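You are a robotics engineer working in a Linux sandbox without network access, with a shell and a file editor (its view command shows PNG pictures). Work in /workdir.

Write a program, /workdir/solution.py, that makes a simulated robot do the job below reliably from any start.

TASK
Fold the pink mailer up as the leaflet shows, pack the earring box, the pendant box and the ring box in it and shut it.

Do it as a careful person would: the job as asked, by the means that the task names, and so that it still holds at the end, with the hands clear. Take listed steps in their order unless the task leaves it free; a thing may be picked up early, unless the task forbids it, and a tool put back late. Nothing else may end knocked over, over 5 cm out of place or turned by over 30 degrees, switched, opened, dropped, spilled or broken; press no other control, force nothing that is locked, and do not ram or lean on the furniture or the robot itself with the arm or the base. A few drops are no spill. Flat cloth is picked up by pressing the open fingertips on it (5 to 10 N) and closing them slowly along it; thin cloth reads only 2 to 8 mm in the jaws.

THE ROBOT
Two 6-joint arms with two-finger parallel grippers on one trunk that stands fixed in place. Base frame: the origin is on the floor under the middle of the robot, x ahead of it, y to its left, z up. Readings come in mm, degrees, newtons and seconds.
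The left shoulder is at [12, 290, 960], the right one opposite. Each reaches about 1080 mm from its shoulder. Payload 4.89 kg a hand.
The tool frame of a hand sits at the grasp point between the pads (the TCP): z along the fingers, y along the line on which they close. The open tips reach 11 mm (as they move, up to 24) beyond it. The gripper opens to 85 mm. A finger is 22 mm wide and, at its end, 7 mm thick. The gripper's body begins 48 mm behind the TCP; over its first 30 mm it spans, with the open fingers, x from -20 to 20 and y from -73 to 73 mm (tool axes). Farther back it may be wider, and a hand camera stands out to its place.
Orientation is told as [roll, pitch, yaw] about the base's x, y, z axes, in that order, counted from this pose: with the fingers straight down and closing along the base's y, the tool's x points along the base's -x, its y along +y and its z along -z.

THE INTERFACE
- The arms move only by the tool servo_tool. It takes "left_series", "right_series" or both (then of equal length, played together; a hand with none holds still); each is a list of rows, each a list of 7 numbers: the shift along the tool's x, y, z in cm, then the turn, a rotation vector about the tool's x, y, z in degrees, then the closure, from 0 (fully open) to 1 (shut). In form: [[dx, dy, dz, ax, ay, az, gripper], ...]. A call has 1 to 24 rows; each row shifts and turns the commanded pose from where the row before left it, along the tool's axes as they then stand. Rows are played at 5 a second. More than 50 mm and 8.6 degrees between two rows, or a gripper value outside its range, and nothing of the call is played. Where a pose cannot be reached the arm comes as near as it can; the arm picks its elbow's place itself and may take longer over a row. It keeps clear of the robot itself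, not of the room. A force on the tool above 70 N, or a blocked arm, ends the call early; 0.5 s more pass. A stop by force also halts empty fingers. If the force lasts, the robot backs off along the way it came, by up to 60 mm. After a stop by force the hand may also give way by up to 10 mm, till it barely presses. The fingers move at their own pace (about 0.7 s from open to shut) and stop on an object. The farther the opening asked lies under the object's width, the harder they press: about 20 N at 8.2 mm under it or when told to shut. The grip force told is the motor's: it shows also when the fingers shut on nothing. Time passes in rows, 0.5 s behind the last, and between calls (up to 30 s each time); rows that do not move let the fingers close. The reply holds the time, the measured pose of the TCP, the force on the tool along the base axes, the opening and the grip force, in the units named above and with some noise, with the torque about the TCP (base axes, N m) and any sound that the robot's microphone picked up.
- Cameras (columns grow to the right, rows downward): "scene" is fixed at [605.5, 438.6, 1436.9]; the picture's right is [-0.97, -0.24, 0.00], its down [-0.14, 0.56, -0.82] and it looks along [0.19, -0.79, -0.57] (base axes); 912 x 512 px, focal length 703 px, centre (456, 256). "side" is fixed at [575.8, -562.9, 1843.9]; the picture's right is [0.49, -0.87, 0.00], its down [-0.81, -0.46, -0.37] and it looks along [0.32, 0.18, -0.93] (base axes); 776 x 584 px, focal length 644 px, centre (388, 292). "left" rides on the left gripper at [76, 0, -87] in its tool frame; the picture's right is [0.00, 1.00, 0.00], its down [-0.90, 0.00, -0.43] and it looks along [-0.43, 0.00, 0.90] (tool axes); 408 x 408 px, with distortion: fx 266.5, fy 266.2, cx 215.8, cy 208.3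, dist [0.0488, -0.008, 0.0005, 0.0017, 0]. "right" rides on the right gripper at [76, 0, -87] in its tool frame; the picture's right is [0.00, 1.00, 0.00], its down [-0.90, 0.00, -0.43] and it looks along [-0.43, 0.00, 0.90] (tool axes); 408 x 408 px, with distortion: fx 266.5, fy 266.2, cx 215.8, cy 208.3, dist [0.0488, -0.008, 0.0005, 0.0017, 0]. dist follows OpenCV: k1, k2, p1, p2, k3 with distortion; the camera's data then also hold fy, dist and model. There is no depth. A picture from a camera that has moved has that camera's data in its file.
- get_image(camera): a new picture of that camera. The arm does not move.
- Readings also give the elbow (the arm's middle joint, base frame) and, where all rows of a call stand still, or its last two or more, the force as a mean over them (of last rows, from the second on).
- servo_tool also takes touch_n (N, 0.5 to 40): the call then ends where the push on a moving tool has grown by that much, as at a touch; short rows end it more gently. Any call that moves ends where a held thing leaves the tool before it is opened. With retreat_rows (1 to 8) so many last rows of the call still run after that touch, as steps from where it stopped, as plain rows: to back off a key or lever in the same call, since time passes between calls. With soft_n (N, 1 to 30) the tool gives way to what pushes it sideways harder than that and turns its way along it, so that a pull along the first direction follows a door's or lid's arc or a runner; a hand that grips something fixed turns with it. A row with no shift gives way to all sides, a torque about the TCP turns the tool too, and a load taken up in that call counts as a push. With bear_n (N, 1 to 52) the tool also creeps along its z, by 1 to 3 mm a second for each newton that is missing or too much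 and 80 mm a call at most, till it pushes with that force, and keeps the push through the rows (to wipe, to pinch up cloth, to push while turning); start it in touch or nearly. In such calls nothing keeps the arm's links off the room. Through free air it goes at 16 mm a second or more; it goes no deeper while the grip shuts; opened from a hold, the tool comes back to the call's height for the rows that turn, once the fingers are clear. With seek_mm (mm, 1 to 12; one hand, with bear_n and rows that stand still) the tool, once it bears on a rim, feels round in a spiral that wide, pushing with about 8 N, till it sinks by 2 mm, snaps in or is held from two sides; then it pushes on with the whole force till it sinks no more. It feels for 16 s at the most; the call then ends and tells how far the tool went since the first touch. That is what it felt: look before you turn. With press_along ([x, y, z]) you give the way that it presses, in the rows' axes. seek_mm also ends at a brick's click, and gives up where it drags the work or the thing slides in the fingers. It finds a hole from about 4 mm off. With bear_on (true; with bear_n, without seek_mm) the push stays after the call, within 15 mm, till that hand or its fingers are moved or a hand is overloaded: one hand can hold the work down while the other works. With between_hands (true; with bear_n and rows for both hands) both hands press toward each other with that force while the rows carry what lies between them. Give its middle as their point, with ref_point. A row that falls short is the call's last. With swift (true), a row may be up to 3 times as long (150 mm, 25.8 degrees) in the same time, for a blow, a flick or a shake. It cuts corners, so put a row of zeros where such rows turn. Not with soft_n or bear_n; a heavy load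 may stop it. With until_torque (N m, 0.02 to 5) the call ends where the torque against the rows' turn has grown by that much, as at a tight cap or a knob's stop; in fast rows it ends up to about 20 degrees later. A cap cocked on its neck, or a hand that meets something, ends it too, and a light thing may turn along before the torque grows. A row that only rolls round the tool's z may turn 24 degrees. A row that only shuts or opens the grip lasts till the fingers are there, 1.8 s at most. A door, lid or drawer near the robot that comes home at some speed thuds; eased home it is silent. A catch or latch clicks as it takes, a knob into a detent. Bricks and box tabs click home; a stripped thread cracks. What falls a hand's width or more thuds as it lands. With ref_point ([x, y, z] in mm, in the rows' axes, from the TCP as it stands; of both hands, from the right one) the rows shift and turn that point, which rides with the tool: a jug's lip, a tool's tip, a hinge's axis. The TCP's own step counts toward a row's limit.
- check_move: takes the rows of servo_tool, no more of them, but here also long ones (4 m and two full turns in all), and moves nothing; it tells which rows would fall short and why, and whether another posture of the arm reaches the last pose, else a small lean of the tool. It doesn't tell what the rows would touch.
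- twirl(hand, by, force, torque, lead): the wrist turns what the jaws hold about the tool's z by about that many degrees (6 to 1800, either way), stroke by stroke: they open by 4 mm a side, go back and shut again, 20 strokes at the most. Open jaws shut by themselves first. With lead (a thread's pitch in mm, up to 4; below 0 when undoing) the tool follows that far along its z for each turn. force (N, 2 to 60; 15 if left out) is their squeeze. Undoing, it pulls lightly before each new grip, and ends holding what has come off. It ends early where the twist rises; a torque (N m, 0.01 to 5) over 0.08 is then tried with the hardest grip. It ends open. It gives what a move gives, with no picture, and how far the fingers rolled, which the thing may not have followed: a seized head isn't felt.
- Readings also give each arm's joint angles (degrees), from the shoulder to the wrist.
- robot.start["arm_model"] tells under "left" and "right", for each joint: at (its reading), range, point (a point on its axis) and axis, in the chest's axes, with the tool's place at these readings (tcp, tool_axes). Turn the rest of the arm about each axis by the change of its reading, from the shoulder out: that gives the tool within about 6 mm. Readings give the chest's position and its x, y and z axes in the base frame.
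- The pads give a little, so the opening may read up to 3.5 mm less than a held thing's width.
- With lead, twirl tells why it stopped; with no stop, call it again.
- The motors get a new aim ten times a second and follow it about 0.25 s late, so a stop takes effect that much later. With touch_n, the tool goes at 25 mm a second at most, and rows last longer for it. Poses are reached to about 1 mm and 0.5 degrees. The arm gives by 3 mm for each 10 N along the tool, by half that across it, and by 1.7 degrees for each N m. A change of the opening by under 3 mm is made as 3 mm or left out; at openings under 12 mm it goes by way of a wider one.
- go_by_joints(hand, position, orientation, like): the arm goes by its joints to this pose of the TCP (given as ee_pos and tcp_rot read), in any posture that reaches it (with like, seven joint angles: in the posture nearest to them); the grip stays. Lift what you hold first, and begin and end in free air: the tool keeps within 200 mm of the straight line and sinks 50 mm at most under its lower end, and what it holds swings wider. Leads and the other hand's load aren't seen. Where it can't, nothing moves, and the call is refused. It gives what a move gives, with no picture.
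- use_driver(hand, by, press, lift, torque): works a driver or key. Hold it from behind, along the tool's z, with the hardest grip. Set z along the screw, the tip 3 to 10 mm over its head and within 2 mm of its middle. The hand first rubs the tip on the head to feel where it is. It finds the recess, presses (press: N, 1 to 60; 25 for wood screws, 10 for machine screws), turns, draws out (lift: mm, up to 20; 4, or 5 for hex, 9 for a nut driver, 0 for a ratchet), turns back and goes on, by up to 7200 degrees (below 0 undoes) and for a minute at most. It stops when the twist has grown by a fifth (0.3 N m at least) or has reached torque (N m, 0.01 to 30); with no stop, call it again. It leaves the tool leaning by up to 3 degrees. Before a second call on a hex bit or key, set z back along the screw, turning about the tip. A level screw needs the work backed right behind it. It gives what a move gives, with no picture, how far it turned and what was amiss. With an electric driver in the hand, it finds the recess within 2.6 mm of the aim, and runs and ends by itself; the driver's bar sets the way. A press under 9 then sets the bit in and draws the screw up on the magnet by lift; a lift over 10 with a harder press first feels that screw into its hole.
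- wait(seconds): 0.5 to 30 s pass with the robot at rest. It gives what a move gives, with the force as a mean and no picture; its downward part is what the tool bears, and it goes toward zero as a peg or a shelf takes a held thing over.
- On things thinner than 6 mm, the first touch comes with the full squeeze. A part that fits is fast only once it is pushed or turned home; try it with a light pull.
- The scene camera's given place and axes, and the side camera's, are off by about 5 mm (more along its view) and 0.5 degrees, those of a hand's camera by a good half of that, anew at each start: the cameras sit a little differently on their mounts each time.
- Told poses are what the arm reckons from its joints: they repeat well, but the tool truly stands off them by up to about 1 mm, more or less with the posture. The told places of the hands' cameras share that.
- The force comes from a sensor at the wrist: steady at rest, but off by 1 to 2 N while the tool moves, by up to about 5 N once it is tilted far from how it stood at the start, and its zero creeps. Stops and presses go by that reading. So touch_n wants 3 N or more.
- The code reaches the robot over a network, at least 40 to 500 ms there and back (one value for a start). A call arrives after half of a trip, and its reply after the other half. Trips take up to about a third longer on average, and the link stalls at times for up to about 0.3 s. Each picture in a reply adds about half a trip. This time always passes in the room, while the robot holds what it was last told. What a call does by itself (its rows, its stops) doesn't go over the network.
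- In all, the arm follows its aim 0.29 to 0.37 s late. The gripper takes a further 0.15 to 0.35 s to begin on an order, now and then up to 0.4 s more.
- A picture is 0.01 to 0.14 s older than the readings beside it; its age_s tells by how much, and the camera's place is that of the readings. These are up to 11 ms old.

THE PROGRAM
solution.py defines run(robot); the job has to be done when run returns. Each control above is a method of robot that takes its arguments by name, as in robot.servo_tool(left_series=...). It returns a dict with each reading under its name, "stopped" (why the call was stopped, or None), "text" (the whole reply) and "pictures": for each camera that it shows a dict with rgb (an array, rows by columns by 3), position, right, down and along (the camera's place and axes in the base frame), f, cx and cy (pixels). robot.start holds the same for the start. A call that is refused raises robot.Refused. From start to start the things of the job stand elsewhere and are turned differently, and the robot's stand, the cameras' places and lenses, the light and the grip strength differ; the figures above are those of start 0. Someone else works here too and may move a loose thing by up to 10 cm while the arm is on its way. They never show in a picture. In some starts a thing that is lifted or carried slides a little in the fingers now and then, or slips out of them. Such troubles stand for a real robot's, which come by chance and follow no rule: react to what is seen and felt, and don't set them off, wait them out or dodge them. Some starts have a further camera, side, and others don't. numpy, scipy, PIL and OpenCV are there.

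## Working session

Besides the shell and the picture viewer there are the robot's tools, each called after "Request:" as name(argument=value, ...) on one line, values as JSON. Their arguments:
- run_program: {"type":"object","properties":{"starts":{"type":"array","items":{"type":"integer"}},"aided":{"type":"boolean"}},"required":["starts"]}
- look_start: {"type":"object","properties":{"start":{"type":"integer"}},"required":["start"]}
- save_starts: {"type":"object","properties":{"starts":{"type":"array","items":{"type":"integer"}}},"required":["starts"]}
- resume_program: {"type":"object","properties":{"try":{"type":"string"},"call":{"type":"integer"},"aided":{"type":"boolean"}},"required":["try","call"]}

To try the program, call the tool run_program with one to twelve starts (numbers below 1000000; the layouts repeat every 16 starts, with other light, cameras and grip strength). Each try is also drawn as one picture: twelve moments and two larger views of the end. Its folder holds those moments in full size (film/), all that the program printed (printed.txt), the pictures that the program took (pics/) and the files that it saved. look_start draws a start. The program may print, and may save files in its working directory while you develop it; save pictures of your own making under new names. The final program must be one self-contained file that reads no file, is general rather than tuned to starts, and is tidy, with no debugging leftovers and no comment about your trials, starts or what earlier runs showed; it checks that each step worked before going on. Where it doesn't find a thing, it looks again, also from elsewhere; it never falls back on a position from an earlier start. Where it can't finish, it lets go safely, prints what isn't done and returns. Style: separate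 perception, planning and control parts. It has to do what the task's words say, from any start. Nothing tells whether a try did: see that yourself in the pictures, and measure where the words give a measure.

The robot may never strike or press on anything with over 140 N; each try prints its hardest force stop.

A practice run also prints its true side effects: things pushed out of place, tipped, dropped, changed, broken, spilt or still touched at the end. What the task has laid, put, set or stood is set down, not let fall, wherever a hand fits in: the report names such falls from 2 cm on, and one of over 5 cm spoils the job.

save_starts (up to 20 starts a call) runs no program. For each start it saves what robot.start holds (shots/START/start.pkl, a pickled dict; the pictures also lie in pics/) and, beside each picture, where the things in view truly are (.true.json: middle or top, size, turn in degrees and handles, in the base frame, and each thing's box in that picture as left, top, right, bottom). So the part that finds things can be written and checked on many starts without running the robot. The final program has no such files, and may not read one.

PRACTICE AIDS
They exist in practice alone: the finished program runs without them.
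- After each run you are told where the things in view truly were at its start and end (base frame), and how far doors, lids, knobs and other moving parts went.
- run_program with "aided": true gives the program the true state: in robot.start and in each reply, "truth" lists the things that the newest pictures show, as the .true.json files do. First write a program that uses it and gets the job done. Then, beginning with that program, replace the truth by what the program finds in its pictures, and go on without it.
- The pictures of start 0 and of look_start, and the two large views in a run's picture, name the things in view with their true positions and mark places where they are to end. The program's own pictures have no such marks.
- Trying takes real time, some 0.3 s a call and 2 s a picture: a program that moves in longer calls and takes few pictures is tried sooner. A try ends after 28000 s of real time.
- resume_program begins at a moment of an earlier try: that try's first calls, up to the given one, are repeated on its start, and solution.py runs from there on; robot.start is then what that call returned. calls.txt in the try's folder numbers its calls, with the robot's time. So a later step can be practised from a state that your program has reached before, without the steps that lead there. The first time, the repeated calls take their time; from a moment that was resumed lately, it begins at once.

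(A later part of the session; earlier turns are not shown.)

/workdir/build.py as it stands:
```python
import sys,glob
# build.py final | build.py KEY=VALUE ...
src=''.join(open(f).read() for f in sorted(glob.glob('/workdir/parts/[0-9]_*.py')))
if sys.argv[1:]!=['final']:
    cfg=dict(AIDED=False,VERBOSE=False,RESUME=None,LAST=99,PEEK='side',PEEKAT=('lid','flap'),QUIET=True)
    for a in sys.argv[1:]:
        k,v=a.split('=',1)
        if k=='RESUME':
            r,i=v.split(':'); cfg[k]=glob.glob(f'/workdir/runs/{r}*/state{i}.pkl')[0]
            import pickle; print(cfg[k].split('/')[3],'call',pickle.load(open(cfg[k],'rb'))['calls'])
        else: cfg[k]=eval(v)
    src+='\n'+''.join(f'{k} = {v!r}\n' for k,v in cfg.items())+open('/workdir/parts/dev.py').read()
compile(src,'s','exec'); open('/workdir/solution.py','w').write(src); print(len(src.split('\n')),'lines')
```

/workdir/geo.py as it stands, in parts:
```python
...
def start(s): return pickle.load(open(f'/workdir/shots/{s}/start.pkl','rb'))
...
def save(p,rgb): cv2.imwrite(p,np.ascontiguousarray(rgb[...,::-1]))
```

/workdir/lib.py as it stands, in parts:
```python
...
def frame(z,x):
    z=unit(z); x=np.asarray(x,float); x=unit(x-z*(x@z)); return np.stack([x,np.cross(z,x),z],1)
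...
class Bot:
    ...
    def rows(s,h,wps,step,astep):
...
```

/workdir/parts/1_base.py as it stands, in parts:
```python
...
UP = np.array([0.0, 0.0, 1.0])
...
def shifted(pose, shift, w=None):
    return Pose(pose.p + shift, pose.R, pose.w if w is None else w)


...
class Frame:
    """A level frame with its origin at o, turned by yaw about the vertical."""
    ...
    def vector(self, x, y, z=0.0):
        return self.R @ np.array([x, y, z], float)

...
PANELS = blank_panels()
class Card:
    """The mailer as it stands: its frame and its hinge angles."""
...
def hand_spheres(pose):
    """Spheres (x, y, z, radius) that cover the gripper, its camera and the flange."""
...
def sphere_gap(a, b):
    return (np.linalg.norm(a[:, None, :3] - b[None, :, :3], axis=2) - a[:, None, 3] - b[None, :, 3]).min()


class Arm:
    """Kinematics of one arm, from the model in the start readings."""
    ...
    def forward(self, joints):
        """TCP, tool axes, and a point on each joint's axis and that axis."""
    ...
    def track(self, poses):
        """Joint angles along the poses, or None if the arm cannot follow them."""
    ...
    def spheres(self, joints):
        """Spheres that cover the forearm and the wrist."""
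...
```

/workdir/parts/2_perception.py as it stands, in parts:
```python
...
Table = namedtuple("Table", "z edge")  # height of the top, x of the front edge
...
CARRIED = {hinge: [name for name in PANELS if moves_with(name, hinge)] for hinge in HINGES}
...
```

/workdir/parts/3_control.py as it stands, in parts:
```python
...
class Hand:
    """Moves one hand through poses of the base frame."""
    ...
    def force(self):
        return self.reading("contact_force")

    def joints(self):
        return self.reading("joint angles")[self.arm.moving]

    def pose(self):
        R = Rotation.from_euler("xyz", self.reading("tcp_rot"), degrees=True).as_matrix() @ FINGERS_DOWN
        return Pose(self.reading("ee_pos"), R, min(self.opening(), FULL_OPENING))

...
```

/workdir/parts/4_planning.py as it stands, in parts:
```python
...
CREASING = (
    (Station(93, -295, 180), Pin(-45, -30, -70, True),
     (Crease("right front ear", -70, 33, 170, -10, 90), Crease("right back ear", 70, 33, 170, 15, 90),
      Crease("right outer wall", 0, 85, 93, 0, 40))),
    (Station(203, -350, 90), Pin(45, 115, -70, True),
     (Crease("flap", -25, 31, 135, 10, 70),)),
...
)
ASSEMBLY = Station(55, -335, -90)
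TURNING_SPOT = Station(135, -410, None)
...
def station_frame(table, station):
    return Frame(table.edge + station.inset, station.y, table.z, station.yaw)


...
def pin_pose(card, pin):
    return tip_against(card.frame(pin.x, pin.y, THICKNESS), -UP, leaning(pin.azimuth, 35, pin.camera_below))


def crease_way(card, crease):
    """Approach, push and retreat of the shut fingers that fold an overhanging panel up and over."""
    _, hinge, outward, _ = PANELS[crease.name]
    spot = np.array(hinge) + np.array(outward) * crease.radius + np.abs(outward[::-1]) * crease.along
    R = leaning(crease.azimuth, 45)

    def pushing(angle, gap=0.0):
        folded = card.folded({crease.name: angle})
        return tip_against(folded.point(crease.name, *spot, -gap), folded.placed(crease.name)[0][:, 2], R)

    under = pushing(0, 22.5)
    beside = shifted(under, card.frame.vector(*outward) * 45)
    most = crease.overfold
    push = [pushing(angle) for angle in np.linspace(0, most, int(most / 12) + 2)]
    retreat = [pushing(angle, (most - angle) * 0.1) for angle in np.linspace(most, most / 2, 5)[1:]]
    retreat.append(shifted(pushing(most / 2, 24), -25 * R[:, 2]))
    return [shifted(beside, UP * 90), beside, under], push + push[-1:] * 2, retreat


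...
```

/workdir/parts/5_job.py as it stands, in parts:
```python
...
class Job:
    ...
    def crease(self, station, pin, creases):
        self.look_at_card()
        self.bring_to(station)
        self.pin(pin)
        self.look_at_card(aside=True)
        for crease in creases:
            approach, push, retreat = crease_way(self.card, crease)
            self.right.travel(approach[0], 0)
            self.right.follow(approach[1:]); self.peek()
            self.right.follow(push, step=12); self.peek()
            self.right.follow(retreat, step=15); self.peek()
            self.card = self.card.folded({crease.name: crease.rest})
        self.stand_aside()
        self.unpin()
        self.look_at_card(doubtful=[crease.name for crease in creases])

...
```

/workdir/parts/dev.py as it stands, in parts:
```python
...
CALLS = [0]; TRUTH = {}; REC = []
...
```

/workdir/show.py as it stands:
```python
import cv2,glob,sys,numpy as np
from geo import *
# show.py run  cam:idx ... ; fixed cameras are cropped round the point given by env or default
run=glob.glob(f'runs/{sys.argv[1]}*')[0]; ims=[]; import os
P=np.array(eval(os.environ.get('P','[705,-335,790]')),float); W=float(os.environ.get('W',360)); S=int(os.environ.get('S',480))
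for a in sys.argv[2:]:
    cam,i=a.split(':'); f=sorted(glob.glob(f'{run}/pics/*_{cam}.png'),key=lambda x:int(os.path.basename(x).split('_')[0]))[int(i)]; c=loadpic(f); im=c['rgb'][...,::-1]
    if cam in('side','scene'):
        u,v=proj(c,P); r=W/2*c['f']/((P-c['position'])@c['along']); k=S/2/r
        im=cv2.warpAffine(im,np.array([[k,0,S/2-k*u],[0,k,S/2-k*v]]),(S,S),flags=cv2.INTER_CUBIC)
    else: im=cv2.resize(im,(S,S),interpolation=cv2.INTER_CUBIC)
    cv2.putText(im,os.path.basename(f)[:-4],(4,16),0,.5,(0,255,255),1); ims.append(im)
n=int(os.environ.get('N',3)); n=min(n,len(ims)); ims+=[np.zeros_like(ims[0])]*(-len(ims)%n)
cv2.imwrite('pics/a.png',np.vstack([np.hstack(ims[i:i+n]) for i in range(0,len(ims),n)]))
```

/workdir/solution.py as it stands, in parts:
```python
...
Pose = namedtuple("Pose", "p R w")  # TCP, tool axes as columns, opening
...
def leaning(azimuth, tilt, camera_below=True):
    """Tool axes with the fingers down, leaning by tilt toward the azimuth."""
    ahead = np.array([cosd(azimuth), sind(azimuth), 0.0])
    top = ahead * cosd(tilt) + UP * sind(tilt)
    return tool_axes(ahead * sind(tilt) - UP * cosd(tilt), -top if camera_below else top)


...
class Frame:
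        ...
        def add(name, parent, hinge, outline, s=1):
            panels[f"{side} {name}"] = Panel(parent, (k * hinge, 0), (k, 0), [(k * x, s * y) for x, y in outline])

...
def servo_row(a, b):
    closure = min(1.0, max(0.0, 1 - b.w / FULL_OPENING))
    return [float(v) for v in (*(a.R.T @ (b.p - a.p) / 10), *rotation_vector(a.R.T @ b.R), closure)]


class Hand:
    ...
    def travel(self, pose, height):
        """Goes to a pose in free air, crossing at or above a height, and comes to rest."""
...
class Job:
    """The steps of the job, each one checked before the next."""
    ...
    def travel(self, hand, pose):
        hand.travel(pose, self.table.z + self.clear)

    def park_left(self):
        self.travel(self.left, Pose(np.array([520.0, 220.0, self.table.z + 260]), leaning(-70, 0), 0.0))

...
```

Request:
resume_program(try="045_start0", call=127, aided=true)

```text
start 0: the program ran to its end; ended at 364 s after 44 calls; force stops 0; side effects: none; picture: runs/046_start0/film.png
truly, at the start (base frame, mm): pink mailer middle [824.0, -364.0, 741.0], turned -86.0 degrees; earring box middle [960.0, -184.0, 750.0], turned 140.0 degrees; pink mailer inside top [828.0, -364.0, 743.0], turned -86.0 degrees; pendant box middle [887.0, -96.0, 749.0], turned 177.0 degrees; ring box middle [795.0, -104.0, 752.0], turned 12.0 degrees; polish jar middle [755.0, 15.0, 760.0], turned -90.0 degrees; cleaner bottle middle [755.0, -42.0, 773.0], turned -90.0 degrees; pink mailer front wall middle [751.0, -370.0, 741.0], turned to 0.0 degrees (shut 90.0, open 0.0); pink mailer right front ear middle [760.0, -470.0, 741.0], turned to -0.0 degrees (shut 90.0, open 0.0); pink mailer left front ear middle [744.0, -269.0, 741.0], turned to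 -0.0 degrees (shut 90.0, open 0.0); wax stick middle [813.0, 15.0, 763.0], turned -90.0 degrees; ear back tin middle [817.0, -42.0, 760.0], turned -90.0 degrees; dusting brush middle [865.0, 15.0, 772.0], turned -90.0 degrees; pink mailer right outer wall middle [832.0, -472.0, 741.0], turned to -0.0 degrees (shut 90.0, open 0.0); pink mailer left outer wall middle [815.0, -257.0, 741.0], turned to -0.0 degrees (shut 90.0, open 0.0); pink mailer right wall top middle [834.0, -499.0, 741.0], turned to -0.0 degrees (shut 90.0, open 0.0)
truly, at the end (base frame, mm): pink mailer middle [709.0, -384.0, 742.0], turned 25.0 degrees; earring box middle [702.0, -744.0, 750.0], turned 180.0 degrees; pink mailer inside top [708.0, -381.0, 743.0], turned 25.0 degrees; pendant box middle [701.0, -659.0, 749.0], turned 90.0 degrees; ring box middle [787.0, -743.0, 752.0], turned 1.0 degrees; pink mailer left inner wall middle [584.0, -442.0, 797.0], turned to 1.4 degrees (shut 90.0, open 0.0); pink mailer right inner wall middle [839.0, -325.0, 792.0], turned to 1.2 degrees (shut 90.0, open 0.0); pink mailer left wall top middle [600.0, -435.0, 778.0], turned to 1.4 degrees (shut 90.0, open 0.0); pink mailer right wall top middle [821.0, -333.0, 775.0], turned to 1.2 degrees (shut 90.0, open 0.0); pink mailer right back ear middle [752.0, -286.0, 762.0], turned to 88.2 degrees (shut 90.0, open 0.0); pink mailer left outer wall middle [618.0, -427.0, 758.0], turned to 44.4 degrees (shut 90.0, open 0.0); pink mailer right outer wall middle [802.0, -342.0, 757.0], turned to 39.7 degrees (shut 90.0, open 0.0); pink mailer back wall middle [679.0, -318.0, 742.0], turned to 0.2 degrees (shut 90.0, open 0.0); pink mailer left front ear middle [666.0, -483.0, 762.0], turned to 88.7 degrees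 (shut 90.0, open 0.0); pink mailer right front ear middle [813.0, -416.0, 762.0], turned to 87.4 degrees (shut 90.0, open 0.0); pink mailer front wall middle [740.0, -450.0, 742.0], turned to -0.0 degrees (shut 90.0, open 0.0)
truly, parts that move: pink mailer front wall turns from 90 (shut) to 0 (open) degrees: 0 at the start, 0 to 0.4 on the way, -0 at the end; pink mailer right front ear turns from 90 (shut) to 0 (open) degrees: -0 at the start, -0 to 168.6 on the way, 87.4 at the end; pink mailer left front ear turns from 90 (shut) to 0 (open) degrees: -0 at the start, -0 to 168.2 on the way, 88.7 at the end; pink mailer right outer wall turns from 90 (shut) to 0 (open) degrees: -0 at the start, -0.1 to 84.2 on the way, 39.7 at the end; pink mailer left outer wall turns from 90 (shut) to 0 (open) degrees: -0 at the start, -0 to 90.5 on the way, 44.4 at the end; pink mailer right wall top turns from 90 (shut) to 0 (open) degrees: -0 at the start, -0.3 to 7.2 on the way, 1.2 at the end; pink mailer right inner wall turns from 90 (shut) to 0 (open) degrees: -0 at the start, -0.2 to 6.2 on the way, 1.2 at the end; pink mailer right back ear turns from 90 (shut) to 0 (open) degrees: 0 at the start, 0 to 170.3 on the way, 88.2 at the end
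== 4 creasing the left side call 127 
129 card 0.94 [ 854. -346.] 92.0 t0 err [-2.2  0. ] -0.0 rfe=88(108)
138 card 0.94 [ 709. -384.] 25.0 t0 err [-1.2 -0.8] 0.1 rfe=87(108)
145 card 0.92 [ 709. -384.] 25.0 t0 err [-0.8 -0.4] 0.0 rfe=87(108)
148 peek [ 709. -384.] 25.0 t0 lfe=0 low=-0 F [1.5 0.7 0.6] 0.0
150 peek [ 709. -384.] 25.0 t0 lfe=168 low=-0 F [1.5 0.4 1.2] 0.0
152 peek [ 709. -384.] 25.0 t0 lfe=89 low=-0 F [ 1.8  1.  -0.3] 0.0
155 peek [ 709. -384.] 25.0 t0 lbe=0 low=-0 F [ 1.4  0.  -0.4] 0.0
157 peek [ 709. -384.] 25.0 t0 lbe=0 low=-0 F [ 1.2  0.3 -0.1] 0.0
159 peek [ 709. -384.] 25.0 t0 lbe=0 F [ 2.1  0.5 -0.5] 0.0
162 peek [ 709. -385.] 25.0 t0 lbe=0 low=-0 F [1.3 0.1 0.1] 0.0
164 peek [ 709. -385.] 25.0 t0 lbe=0 lfe=89 low=90 F [1.4 0.2 0.1] 0.0
166 peek [ 709. -385.] 25.0 t0 low=44 F [2.1 0.8 0.2] 0.0
171 card 0.90 [ 709. -384.] 25.0 t0 err [-0.8 -2. ] -0.1 lfe=89(90) low=44(46) rfe=87(108)
```

```bash
cd /workdir && P=[640,-370,750] W=420 N=3 S=420 python3 show.py 046 side:2 side:3 side:4 side:5 side:6 side:7; cat > t.py <<'EOF'
from pt import *
R=pickle.load(open('runs/046_start0/rec.pkl','rb'))
for r in R: print(r['call'], {k:round(v) for k,v in r['card'][2].items() if abs(v)>1})
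c=R[2]['card']; card=Card(Frame(*c[0],c[1]),c[2])
for cr in CREASING[2][2]:
    a,p,r=crease_way(card,cr); print(cr.name,[x.p for x in a],p[0].p,p[-1].p)
EOF
python3 t.py
```

```text
129 {'flap': 70, 'right back ear': 89, 'right front ear': 108, 'right outer wall': 41}
138 {'flap': 68, 'right back ear': 89, 'right front ear': 108, 'right outer wall': 41}
145 {'flap': 68, 'right back ear': 89, 'right front ear': 108, 'right outer wall': 40}
171 {'flap': 67, 'right back ear': 89, 'right front ear': 108, 'right outer wall': 40, 'left back ear': 17, 'left front ear': 90, 'left outer wall': 46}
left front ear [array([ 576.44, -531.66,  815.5 ]), array([ 576.44, -531.66,  725.5 ]), array([ 617.21, -512.61,  725.5 ])] [ 617.19 -512.56  748.  ] [ 686.74 -473.41  772.49]
left back ear [array([ 511.28, -392.79,  815.38]), array([ 511.28, -392.79,  725.38]), array([ 552.05, -373.74,  725.38])] [ 552.02 -373.68  747.88] [ 626.56 -344.45  772.32]
left outer wall [array([ 493.39, -485.19,  815.46]), array([ 493.39, -485.19,  725.46]), array([ 534.17, -466.15,  725.46])] [ 534.17 -466.15  747.96] [ 616.58 -427.67  834.23]
```

View /workdir/pics/a.png

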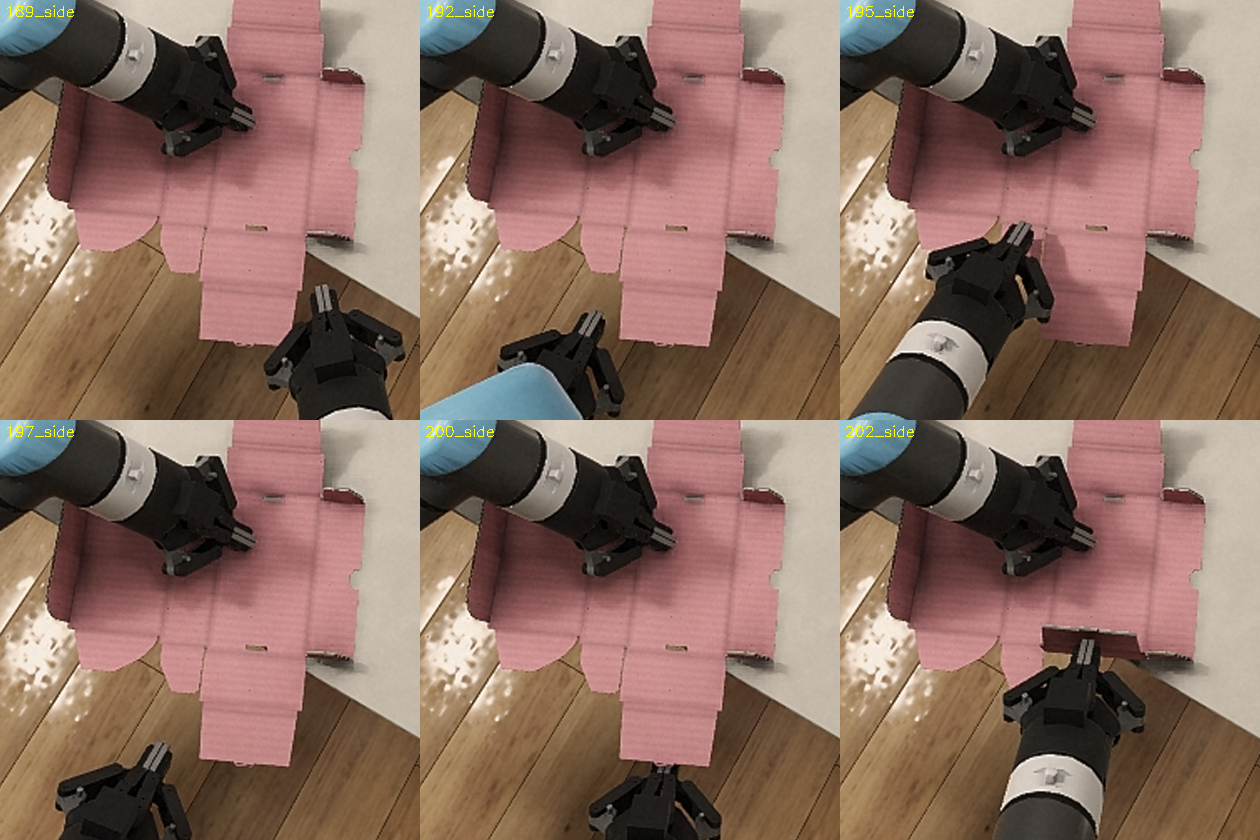

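```bash
cd /workdir && sed -i 's/; self.peek()$//' parts/5_job.py && cat >> parts/dev.py <<'EOF'
_follow = Hand.follow
def follow(s, poses, *a, **k):
    r = _follow(s, poses, *a, **k); e = s.pose().p - s.aim.p; l = s.force() - s.tare
    if np.linalg.norm(e) > 3 + 0.35 * np.linalg.norm(l) and 'bear_n' not in k: print(CALLS[0], 'OFF', s.side, s.aim.p, e, l, s.joints(), re.sub(r'\n(left|right|chest|t)[_: ].*', '', s.link.readings['text'])[:300])
    return r
Hand.follow = follow
EOF
python3 build.py RESUME=045_start0:4 LAST=4
```

```text
045_start0 call 127
1644 lines
```

Request:
resume_program(try="045_start0", call=127, aided=true)

```text
start 0: the program ran to its end; ended at 363 s after 35 calls; force stops 0; side effects: none; picture: runs/047_start0/film.png
truly, at the start (base frame, mm): pink mailer middle [824.0, -364.0, 741.0], turned -86.0 degrees; earring box middle [960.0, -184.0, 750.0], turned 140.0 degrees; pink mailer inside top [828.0, -364.0, 743.0], turned -86.0 degrees; pendant box middle [887.0, -96.0, 749.0], turned 177.0 degrees; ring box middle [795.0, -104.0, 752.0], turned 12.0 degrees; polish jar middle [755.0, 15.0, 760.0], turned -90.0 degrees; cleaner bottle middle [755.0, -42.0, 773.0], turned -90.0 degrees; pink mailer front wall middle [751.0, -370.0, 741.0], turned to 0.0 degrees (shut 90.0, open 0.0); pink mailer right front ear middle [760.0, -470.0, 741.0], turned to -0.0 degrees (shut 90.0, open 0.0); pink mailer left front ear middle [744.0, -269.0, 741.0], turned to -0.0 degrees (shut 90.0, open 0.0); wax stick middle [813.0, 15.0, 763.0], turned -90.0 degrees; ear back tin middle [817.0, -42.0, 760.0], turned -90.0 degrees; dusting brush middle [865.0, 15.0, 772.0], turned -90.0 degrees; pink mailer right outer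 wall middle [832.0, -472.0, 741.0], turned to -0.0 degrees (shut 90.0, open 0.0); pink mailer left outer wall middle [815.0, -257.0, 741.0], turned to -0.0 degrees (shut 90.0, open 0.0); pink mailer right wall top middle [834.0, -499.0, 741.0], turned to -0.0 degrees (shut 90.0, open 0.0)
truly, at the end (base frame, mm): pink mailer middle [709.0, -386.0, 742.0], turned 25.0 degrees; earring box middle [702.0, -744.0, 750.0], turned 180.0 degrees; pink mailer inside top [708.0, -383.0, 743.0], turned 25.0 degrees; pendant box middle [701.0, -659.0, 749.0], turned 90.0 degrees; ring box middle [787.0, -743.0, 752.0], turned 1.0 degrees; pink mailer left inner wall middle [583.0, -445.0, 796.0], turned to 1.4 degrees (shut 90.0, open 0.0); pink mailer right inner wall middle [839.0, -326.0, 792.0], turned to 1.2 degrees (shut 90.0, open 0.0); pink mailer left wall top middle [600.0, -437.0, 777.0], turned to 1.4 degrees (shut 90.0, open 0.0); pink mailer right back ear middle [752.0, -287.0, 762.0], turned to 88.2 degrees (shut 90.0, open 0.0); pink mailer right wall top middle [821.0, -334.0, 775.0], turned to 1.2 degrees (shut 90.0, open 0.0); pink mailer left outer wall middle [618.0, -429.0, 758.0], turned to 43.5 degrees (shut 90.0, open 0.0); pink mailer right outer wall middle [802.0, -343.0, 757.0], turned to 39.7 degrees (shut 90.0, open 0.0); pink mailer back wall middle [679.0, -320.0, 742.0], turned to 0.1 degrees (shut 90.0, open 0.0); pink mailer left front ear middle [667.0, -485.0, 762.0], turned to 88.6 degrees (shut 90.0, open 0.0); pink mailer right front ear middle [813.0, -417.0, 762.0], turned to 87.4 degrees (shut 90.0, open 0.0); pink mailer front wall middle [740.0, -452.0, 742.0], turned to -0.0 degrees (shut 90.0, open 0.0)
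truly, parts that move: pink mailer front wall turns from 90 (shut) to 0 (open) degrees: 0 at the start, 0 to 0.3 on the way, -0 at the end; pink mailer right front ear turns from 90 (shut) to 0 (open) degrees: -0 at the start, -0 to 87.5 on the way, 87.4 at the end; pink mailer left front ear turns from 90 (shut) to 0 (open) degrees: -0 at the start, -0 to 169.6 on the way, 88.6 at the end; pink mailer right outer wall turns from 90 (shut) to 0 (open) degrees: -0 at the start, -0 to 39.9 on the way, 39.7 at the end; pink mailer left outer wall turns from 90 (shut) to 0 (open) degrees: -0 at the start, -0 to 89.7 on the way, 43.5 at the end; pink mailer right wall top turns from 90 (shut) to 0 (open) degrees: -0 at the start, -0 to 1.3 on the way, 1.2 at the end; pink mailer right inner wall turns from 90 (shut) to 0 (open) degrees: 1.3 at the start, 1.2 to 1.3 on the way, 1.2 at the end; pink mailer right back ear turns from 90 (shut) to 0 (open) degrees: 88.2 at the start, 88.2 to 90.1 on the way, 88.2 at the end
== 4 creasing the left side call 127 
129 card 0.93 [ 854. -346.] 92.0 t0 err [-2.2  0.2] -0.0 rfe=88(108)
138 card 0.94 [ 708. -385.] 25.0 t0 err [-0.8 -1.8] 0.3 rfe=87(108)
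145 card 0.92 [ 709. -386.] 25.0 t0 err [-0.6  0.1] 0.3 rfe=87(108)
151 OFF right [ 551.9 -375.7  725.3] [-40.5 -19.2  12.7] [-0.3  0.8  0.9] [-29.3  56.7 151.4 245.8  63.3 -30.1] t: 331.8
152 OFF right [ 626.3 -346.   772.3] [-40.8 -19.   12.6] [-0.7  0.1  0.6] [-18.1  41.  142.2 224.4  70.4 -20.8] t: 336.6
153 OFF right [ 539.2 -382.1  797.6] [-41.  -19.2  12. ] [ 1.5  0.1 -0.6] [-32.2  36.9 157.9 231.2  61.5 -32.9] t: 339.2
154 OFF right [ 493.7 -487.3  815.5] [-7.1 57.3 -0.9] [-0.3  0.6  0.1] [-41.   30.4 159.7 218.5  55.1 -46.4] t: 340.4
159 OFF left [ 723.6 -345.4  870.4] [ -0.7   1.1 -11.5] [-0.6  0.1 -1.8] [ 36.5  72.9  28.2 129.9  69.2 -33.5] t: 353.9
160 OFF left [520.  220.  999.2] [-2.7 -1.3  1.3] [ 0.2 -0.7 -0.2] [  8.2   2.3 108.9 110.9  90.1 -61.4] t: 358.5
162 card 0.92 [ 709. -386.] 25.0 t0 err [-0.6 -1.6] -0.0 lfe=89(90) low=44(45) rfe=87(108)
```

```bash
cd /workdir && cat > t.py <<'EOF'
from pt import *
st=pickle.load(open('shots/0/start.pkl','rb')); arm=Arm(st,'right'); print(arm.limits.T)
R=pickle.load(open('runs/046_start0/rec.pkl','rb'))
c=R[2]['card']; card=Card(Frame(*c[0],c[1]),c[2])
for stn,pin,crs in CREASING:
  for cr in crs:
    a,p,r=crease_way(Card(station_frame(Table(740,646-50*(len(sys.argv)>1)),stn)),cr); C=arm.track(a+p+r)
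    print(cr.name); print(C[:3] if C is not None else None, C is not None and C[-1])
EOF
python3 t.py; python3 t.py 1; grep -n "15[01] " runs/047_start0/calls.txt
```

```text
[[-170.  -95.    2.  -66. -170. -175.]
 [ 170.  112.  164.  273.  170.  175.]]
right front ear
[[ 15.36  35.04 136.34 213.49 107.63  18.53]
 [ 15.36  52.07 132.68 226.87 107.63  18.53]
 [ 13.73  51.98 126.83 221.29 106.53  17.27]] [ 14.04  39.19 131.82 213.42 106.74  17.51]
right back ear
[[-23.05  32.73 147.98 218.94  64.16 -28.96]
 [-23.05  54.18 143.62 236.02  64.16 -28.96]
 [-20.15  52.04 136.83 228.14  65.98 -26.47]] [-20.85  37.16 142.49 218.68  65.53 -27.06]
right outer wall
[[ -1.89  35.76 152.03 232.77  88.66  -1.33]
 [ -1.9   58.65 146.64 250.28  88.66  -1.34]
 [ -1.62  54.99 140.85 240.83  88.85  -1.15]] [ -1.68  35.95 146.7  227.64  88.81  -1.18]
flap
[[-22.08  33.44 147.99 221.71  67.94 -23.9 ]
 [-22.08  54.81 143.48 238.57  67.94 -23.91]
 [-19.28  52.53 136.77 230.4   69.77 -21.62]] [-20.47  40.43 143.48 224.67  68.99 -22.58]
left front ear
[[-47.63  24.27 132.65 157.29  45.   -89.48]
 [-47.63  40.11 131.9  172.39  45.   -89.47]
 [-42.16  42.56 127.2  175.57  45.3  -81.76]] [-43.82  29.59 129.91 163.67  45.15 -84.09]
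left back ear
[[-28.95  34.16 156.16 228.21  63.61 -29.75]
 [-28.95  59.82 150.69 248.4   63.61 -29.75]
 [-21.6   55.38 144.4  240.21  68.25 -23.5 ]] [-23.82  38.46 150.65 228.84  66.82 -25.35]
left outer wall
[[-52.12  21.03 154.81 188.43  46.42 -72.07]
 [-52.12  48.19 152.08 212.85  46.42 -72.08]
 [-43.76  48.39 146.46 214.76  48.76 -61.21]] [-45.3   25.49 150.56 194.68  48.26 -63.14]
[[-170.  -95.    2.  -66. -170. -175.]
 [ 170.  112.  164.  273.  170.  175.]]
right front ear
[[ 17.65  33.96 142.81 218.32 109.16  20.33]
 [ 17.65  53.1  138.72 233.38 109.15  20.32]
 [ 15.56  52.18 133.29 227.53 107.77  18.69]] [ 15.98  38.17 138.49 218.62 108.05  19.02]
right back ear
[[-27.49  33.55 156.37 226.33  61.47 -32.93]
 [-27.49  59.48 150.99 246.88  61.47 -32.93]
 [-23.42  54.52 144.37 236.97  63.93 -29.28]] [-24.42  37.67 150.62 225.99  63.32 -30.16]
right outer wall
[[ -2.35  39.5  159.22 243.71  88.34  -1.66]
 [ -2.34  65.83 152.53 263.35  88.34  -1.66]
 [ -1.93  59.2  147.27 251.45  88.63  -1.37]] [ -2.01  37.67 153.97 236.63  88.58  -1.42]
flap
[[-26.4   34.68 156.31 229.83  65.19 -27.53]
 [-26.4   60.31 150.73 249.89  65.19 -27.53]
 [-22.44  55.18 144.22 239.56  67.71 -24.2 ]] [-24.12  42.21 151.48 233.31  66.63 -25.6 ]
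left front ear
[[-53.07  19.27 139.22 153.47  45.23 -97.15]
 [-53.07  37.45 138.8  171.21  45.23 -97.14]
 [-46.79  40.   134.59 175.8   45.01 -88.29]] [-48.7   25.28 136.99 161.57  45.01 -90.99]
left back ear
None False
left outer wall
[[-61.57  13.82 162.15 179.43  45.11 -85.14]
 [-61.59  50.79 159.92 214.15  45.1  -85.17]
 [-51.16  50.68 154.37 218.49  46.63 -70.8 ]] [-53.08  21.19 158.5  191.38  46.22 -73.37]
150:150 330.2 s servo_tool
151:151 331.8 s servo_tool
```

```bash
cd /workdir && python3 build.py final && cat >> solution.py <<'EOF'

def run(robot):
    import pickle
    job = Job(robot); h = job.right; job.table = Table(740, 600); job.park_left()
    h.travel(Pose(np.array([650., -380, 850]), leaning(10, 45), 0.), 0)
    out = []; rng = np.random.default_rng(0); seen = set()
    for i in range(260):
        pose = Pose(np.array([rng.uniform(430, 560), rng.uniform(-520, -200), rng.uniform(715, 830)]), leaning(rng.uniform(-20, 50), rng.uniform(25, 50)), 0.)
        q = h.arm.track([h.aim, pose])
        r = robot.check_move(right_series=[servo_row(h.aim, pose)])
        t = r['text'].split('\nleft_ee')[0]
        key = re.sub(r'[-\d.]+', '#', t)
        if key not in seen: seen.add(key); print(t[:400], list(r)[:3])
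        out.append((tuple(pose), None if q is None else q[-1], t))
    pickle.dump(out, open('probe.pkl', 'wb'))
EOF
```

```text
1550 lines
```

Request:
run_program(starts=[1], aided=true)

```text
start 1: the program ran to its end; ended at 39 s after 262 calls; force stops 0; side effects: none; picture: runs/048_start1/film.png
truly, at the start (base frame, mm): pink mailer middle [758.0, -342.0, 741.0], turned -85.0 degrees; earring box middle [636.0, -87.0, 750.0], turned 158.0 degrees; pink mailer inside top [762.0, -341.0, 743.0], turned -85.0 degrees; pendant box middle [651.0, -187.0, 749.0], turned 51.0 degrees; ring box middle [899.0, -168.0, 752.0], turned 45.0 degrees; polish jar middle [705.0, 15.0, 760.0], turned -90.0 degrees; cleaner bottle middle [705.0, -42.0, 773.0], turned -90.0 degrees; wax stick middle [763.0, 15.0, 763.0], turned -90.0 degrees; dusting brush middle [815.0, 15.0, 772.0], turned -90.0 degrees; ear back tin middle [767.0, -42.0, 760.0], turned -90.0 degrees; yellow cloth middle [831.0, 178.0, 756.0], its own corners [[731.0, 209.0, 752.0], [751.0, 140.0, 752.0], [916.0, 164.0, 741.0], [904.0, 260.0, 741.0]], 29% lying open; buffing block middle [843.0, -42.0, 758.0], turned -90.0 degrees; pink mailer front wall middle [686.0, -348.0, 741.0], turned to 0.0 degrees (shut 90.0, open 0.0); pink mailer right front ear middle [695.0, -448.0, 741.0], turned to -0.0 degrees (shut 90.0, open 0.0); pink mailer left front ear middle [679.0, -247.0, 741.0], turned to -0.0 degrees (shut 90.0, open 0.0); pink mailer left inner wall middle [745.0, -181.0, 741.0], turned to 0.0 degrees (shut 90.0, open 0.0)
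truly, at the end (base frame, mm): pink mailer middle [758.0, -342.0, 741.0], turned -85.0 degrees; earring box middle [636.0, -87.0, 750.0], turned 158.0 degrees; pink mailer inside top [762.0, -341.0, 743.0], turned -85.0 degrees; pendant box middle [651.0, -187.0, 749.0], turned 51.0 degrees; ring box middle [899.0, -168.0, 752.0], turned 45.0 degrees; pink mailer front wall middle [686.0, -348.0, 741.0], turned to 0.0 degrees (shut 90.0, open 0.0); pink mailer right front ear middle [695.0, -448.0, 741.0], turned to -0.0 degrees (shut 90.0, open 0.0); pink mailer left front ear middle [679.0, -247.0, 741.0], turned to -0.0 degrees (shut 90.0, open 0.0); pink mailer right outer wall middle [767.0, -449.0, 741.0], turned to -0.0 degrees (shut 90.0, open 0.0); pink mailer right wall top middle [769.0, -476.0, 741.0], turned to -0.0 degrees (shut 90.0, open 0.0); pink mailer right inner wall middle [771.0, -503.0, 741.0], turned to 0.0 degrees (shut 90.0, open 0.0); pink mailer left outer wall middle [749.0, -235.0, 741.0], turned to -0.0 degrees (shut 90.0, open 0.0); pink mailer back wall middle [831.0, -336.0, 741.0], turned to -0.0 degrees (shut 90.0, open 0.0); pink mailer right back ear middle [837.0, -437.0, 741.0], turned to 0.0 degrees (shut 90.0, open 0.0); pink mailer left wall top middle [747.0, -207.0, 741.0], turned to -0.0 degrees (shut 90.0, open 0.0); pink mailer left inner wall middle [745.0, -181.0, 741.0], turned to 0.0 degrees (shut 90.0, open 0.0)
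truly, parts that move: pink mailer front wall turns from 90 (shut) to 0 (open) degrees: 0 at the start, 0 to 0 on the way, 0 at the end; pink mailer right front ear turns from 90 (shut) to 0 (open) degrees: -0 at the start, -0 to -0 on the way, -0 at the end; pink mailer left front ear turns from 90 (shut) to 0 (open) degrees: -0 at the start, -0 to -0 on the way, -0 at the end; pink mailer left inner wall turns from 90 (shut) to 0 (open) degrees: 0 at the start, 0 to 0 on the way, 0 at the end; pink mailer right outer wall turns from 90 (shut) to 0 (open) degrees: -0 at the start, -0 to -0 on the way, -0 at the end; pink mailer right wall top turns from 90 (shut) to 0 (open) degrees: -0 at the start, -0 to -0 on the way, -0 at the end; pink mailer right inner wall turns from 90 (shut) to 0 (open) degrees: 0 at the start, 0 to 0 on the way, 0 at the end; pink mailer left outer wall turns from 90 (shut) to 0 (open) degrees: -0 at the start, -0 to -0 on the way, -0 at the end
every row is in reach ['stopped', 'text', 'every row is in reach']
right hand would fall short: row 1 (row 1: the arm would meet the robot's body; short by 40.0 mm and 3.0 degrees; no clear posture reaches the last pose from here; it does with the tool turned by [-10.0, -5.0, -10.0] degrees about the base axes) ['stopped', 'text', 'right hand would fall short']
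right hand would fall short: row 1 (row 1: the arm would meet the robot's body; short by 28.0 mm and 1.0 degrees; another posture of the arm reaches the last pose) ['stopped', 'text', 'right hand would fall short']
```

```bash
cd /workdir && cat > t.py <<'EOF'
from pt import *
import matplotlib; matplotlib.use('Agg'); import matplotlib.pyplot as plt
st=pickle.load(open('shots/1/start.pkl','rb')); arm=Arm(st,'right')
D=pickle.load(open('runs/048_start1/probe.pkl','rb'))
f,ax=plt.subplots(1,3,figsize=(15,5))
for pose,q,t in D:
    ok='every' in t; pose=Pose(*pose); fl=pose.p-242*pose.R[:,2]
    ax[2].plot(fl[1],fl[0],'g.' if ok else 'rx')
    if q is None: 
        if ok: print('none ok',pose.p)
        continue
    P=arm.forward(q)[2]
    ax[0].plot(q[2],q[3],'g.' if ok else 'rx'); ax[1].plot(P[4][1],P[4][0],'g.' if ok else 'rx')
plt.savefig('pics/a.png',dpi=70); print(arm.points)
EOF
python3 t.py
```

```text
Traceback (most recent call last):
  File "/workdir/t.py", line 2, in <module>
    import matplotlib; matplotlib.use('Agg'); import matplotlib.pyplot as plt
    ^^^^^^^^^^^^^^^^^
ModuleNotFoundError: No module named 'matplotlib'
```

View /workdir/pics/a.png

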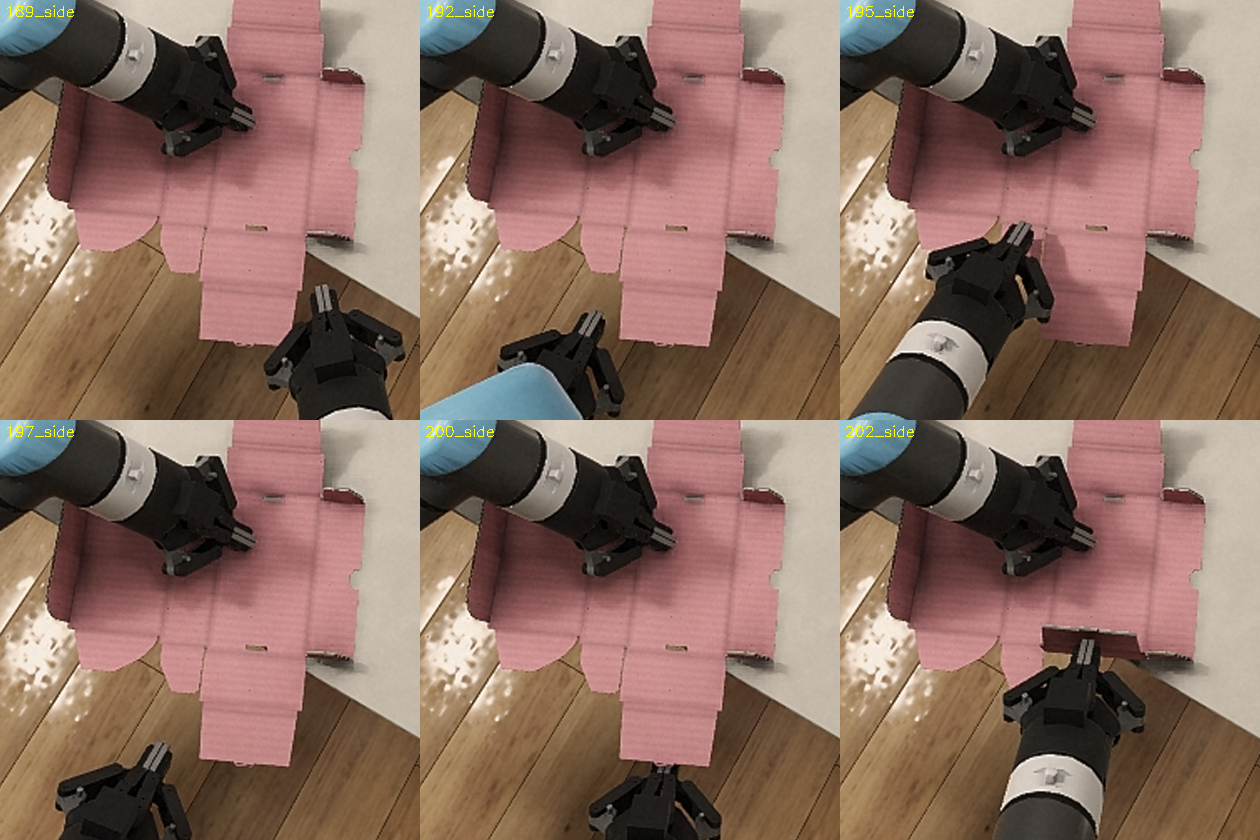

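```bash
cd /workdir && cat > t.py <<'EOF'
from pt import *
st=pickle.load(open('shots/1/start.pkl','rb')); arm=Arm(st,'right'); print(arm.points)
D=pickle.load(open('runs/048_start1/probe.pkl','rb')); G={}
im=np.full((500,1000,3),255,np.uint8); rows=[]
for pose,q,t in D:
    ok='every' in t; pose=Pose(*pose)
    if q is None: 
        if ok: print('none ok',pose.p)
        continue
    P=arm.forward(q)[2]; c=(0,160,0) if ok else (0,0,255)
    cv2.circle(im,(int((q[2]-125)*12),int((q[3]-130)*3.3)),3,c,-1)
    fl=pose.p-242*pose.R[:,2]
    cv2.circle(im,(int(500+(fl[1]+700)*.8),int((fl[0]-230)*2)),3,c,-1)
    rows.append([ok,*q,*fl,*P[3],*P[4]])
for j in range(130,165,5): cv2.putText(im,str(j),(int((j-125)*12),12),0,.4,0)
for j in range(140,275,20): cv2.putText(im,str(j),(0,int((j-130)*3.3)),0,.4,0)
for j in range(-700,-100,100): cv2.putText(im,str(j),(int(500+(j+700)*.8),12),0,.4,0)
for j in range(250,480,25): cv2.putText(im,str(j),(500,int((j-230)*2)),0,.4,0)
cv2.imwrite('pics/a.png',im); np.save('probe.npy',rows)
EOF
python3 t.py
```

```text
[[  60.  -420.1  960.1]
 [  96.2 -286.9  960.1]
 [ -27.3 -389.1 1374.9]
 [ 345.  -490.4 1305.7]
 [ 378.3 -367.9 1305.7]
 [ 474.9 -394.4 1205.8]]
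```

View /workdir/pics/a.png

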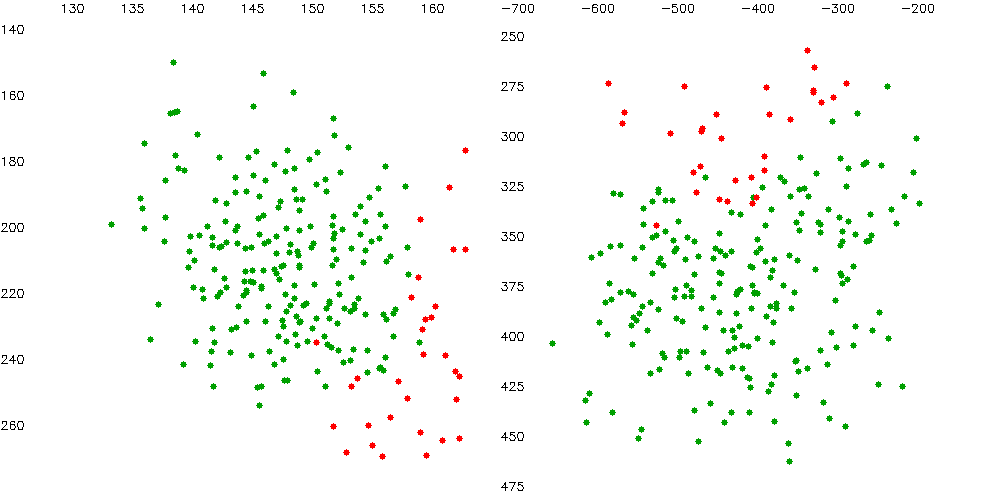

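```bash
cd /workdir && python3 - <<'EOF'
p='parts/4_planning.py'; s=open(p).read()
s=s.replace('''    _, hinge, outward, _ = PANELS[crease.name]
    spot = np.array(hinge) + np.array(outward) * crease.radius + np.abs(outward[::-1]) * crease.along
    R = leaning(crease.azimuth, 45)
''','''    _, hinge, outward, _ = PANELS[crease.name]
    spot = np.array(hinge) + np.array(outward) * crease.radius + np.abs(outward[::-1]) * crease.along
    overhang = max(np.dot(point - spot, outward) for name in CARRIED[crease.name] for point in PANELS[name].outline)
    R = leaning(crease.azimuth, CREASING_TILT)
''')
s=s.replace("card.frame.vector(*outward) * 45)","card.frame.vector(*outward) * (overhang + 14))").replace("shifted(beside, UP * 90), beside","shifted(beside, UP * 65), beside")
s=s.replace("ASSEMBLY =","CREASING_TILT = 36.0\nASSEMBLY =")
open(p,'w').write(s)
EOF
cat > t.py <<'EOF'
from pt import *
st=pickle.load(open('shots/0/start.pkl','rb')); arm=Arm(st,'right'); L=Arm(st,'left')
for edge in(590,650):
  for stn,pin,crs in CREASING:
    card=Card(station_frame(Table(740,edge),stn)); pp=pin_pose(card,pin); ql=L.track([pp]); ls=np.vstack([hand_spheres(pp),L.spheres(ql[0])])
    for cr in crs:
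      a,p,r=crease_way(card,cr); W=a+p+r; C=arm.track(W)
      print(edge,cr.name,C is not None and (C[:,2].max().round(),C[:,3].max().round(),(C[:,2]+.3*np.maximum(C[:,3]-220,0)).max().round(),round(min(sphere_gap(np.vstack([hand_spheres(w),arm.spheres(q)]),ls) for w,q in zip(W,C)))), 'left j3',ql[0][2].round())
EOF
python3 t.py | sed 's/np.float64//g'
```

```text
590 right front ear ((139.0), (215.0), (139.0), 30) left j3 53.0
590 right back ear ((151.0), (224.0), (151.0), 91) left j3 53.0
590 right outer wall ((156.0), (240.0), (159.0), 65) left j3 53.0
590 flap ((151.0), (226.0), (151.0), 49) left j3 55.0
590 left front ear ((137.0), (173.0), (137.0), 92) left j3 47.0
590 left back ear ((159.0), (238.0), (161.0), 30) left j3 47.0
590 left outer wall ((159.0), (208.0), (159.0), 84) left j3 47.0
650 right front ear ((131.0), (208.0), (131.0), 30) left j3 36.0
650 right back ear ((141.0), (214.0), (141.0), 91) left j3 36.0
650 right outer wall ((147.0), (227.0), (147.0), 65) left j3 36.0
650 flap ((141.0), (216.0), (141.0), 49) left j3 41.0
650 left front ear ((128.0), (171.0), (128.0), 92) left j3 29.0
650 left back ear ((149.0), (224.0), (149.0), 30) left j3 29.0
650 left outer wall ((150.0), (202.0), (150.0), 84) left j3 29.0
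```

```bash
cd /workdir && cat > t.py <<'EOF'
from pt import *
st=pickle.load(open('shots/0/start.pkl','rb')); arm=Arm(st,'right'); L=Arm(st,'left')
def ev(stn,pin,cr,edge=590):
    card=Card(station_frame(Table(740,edge),stn)); pp=pin_pose(card,pin); ql=L.track([pp])
    if ql is None: return 'noL'
    ls=np.vstack([hand_spheres(pp),L.spheres(ql[0])])
    a,p,r=crease_way(card,cr); W=a+p[::3]+r; C=arm.track(W)
    if C is None: return '   -   '
    return '%3d/%3d'%((C[:,2]+.3*np.maximum(C[:,3]-220,0)).max(),min(sphere_gap(np.vstack([hand_spheres(w),arm.spheres(q)]),ls) for w,q in zip(W,C)))
for i,j in((0,2),(2,1),(2,2)):
  stn,pin,crs=CREASING[i]; cr=crs[j]; print(cr.name,stn)
  for dy in(-60,-30,0,30,60):
    print(dy,[ (az,ev(stn._replace(y=stn.y+dy),pin,cr._replace(azimuth=cr.azimuth+az))) for az in(-30,-15,0,15,30)])
EOF
python3 t.py; grep -n "def " card.py
```

```text
right outer wall Station(inset=93, y=-295, yaw=180)
-60 [(-30, '151/ 68'), (-15, '159/ 68'), (0, '163/ 65'), (15, '163/ 65'), (30, '159/ 67')]
-30 [(-30, '149/ 68'), (-15, '156/ 68'), (0, '161/ 65'), (15, '162/ 65'), (30, '158/ 67')]
0 [(-30, '147/ 68'), (-15, '152/ 68'), (0, '158/ 65'), (15, '161/ 65'), (30, '158/ 67')]
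30 [(-30, '144/ 68'), (-15, '149/ 68'), (0, '155/ 65'), (15, '158/ 65'), (30, '157/ 67')]
60 [(-30, '141/ 68'), (-15, '146/ 68'), (0, '151/ 65'), (15, '155/ 65'), (30, '155/ 67')]
left back ear Station(inset=61, y=-385, yaw=25)
-60 [(-30, '159/ 20'), (-15, '162/ 25'), (0, '159/ 29'), (15, '156/ 32'), (30, '150/ 34')]
-30 [(-30, '158/ 20'), (-15, '161/ 25'), (0, '160/ 29'), (15, '157/ 32'), (30, '152/ 34')]
0 [(-30, '156/ 20'), (-15, '160/ 25'), (0, '161/ 29'), (15, '157/ 32'), (30, '153/ 34')]
30 [(-30, '153/ 20'), (-15, '159/ 25'), (0, '160/ 29'), (15, '157/ 32'), (30, '154/ 34')]
60 [(-30, '150/ 20'), (-15, '156/ 25'), (0, '159/ 29'), (15, '157/ 32'), (30, '154/ 34')]
left outer wall Station(inset=61, y=-385, yaw=25)
-60 [(-30, '163/ 83'), (-15, '158/ 87'), (0, '153/ 84'), (15, '147/ 83'), (30, '140/ 85')]
-30 [(-30, '166/ 83'), (-15, '161/ 87'), (0, '156/ 84'), (15, '150/ 83'), (30, '143/ 85')]
0 [(-30, '167/ 83'), (-15, '163/ 87'), (0, '158/ 84'), (15, '152/ 83'), (30, '145/ 85')]
30 [(-30, '168/ 83'), (-15, '166/ 87'), (0, '160/ 84'), (15, '154/ 83'), (30, '148/ 85')]
60 [(-30, '168/ 83'), (-15, '167/ 87'), (0, '161/ 84'), (15, '156/ 83'), (30, '150/ 85')]
4:def _panels():
19:def _samples(poly,step=4):
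28:    def __init__(s,M,**A): s.M=M; s.A=A
29:    def T(s,n):
34:    def pt(s,n,x,y,z=HZ): R,t=s.T(n); return R@np.array([x,y,z],float)+t
35:    def pts(s,n): R,t=s.T(n); return SAMPLES[n]@R.T+t
36:    def poly(s,n): return np.array([s.pt(n,*p) for p in PANELS[n][3]])
37:    def but(s,**A): return Card(s.M,**{**s.A,**A})
38:    def gaps(s,p,R,g,skip=()):
40:def _seg(P,a,b):
42:def _both(*d):
44:def hand_dist(P,g):
56:def draw(path,scenes,res=1.,size=(420,300)):
```

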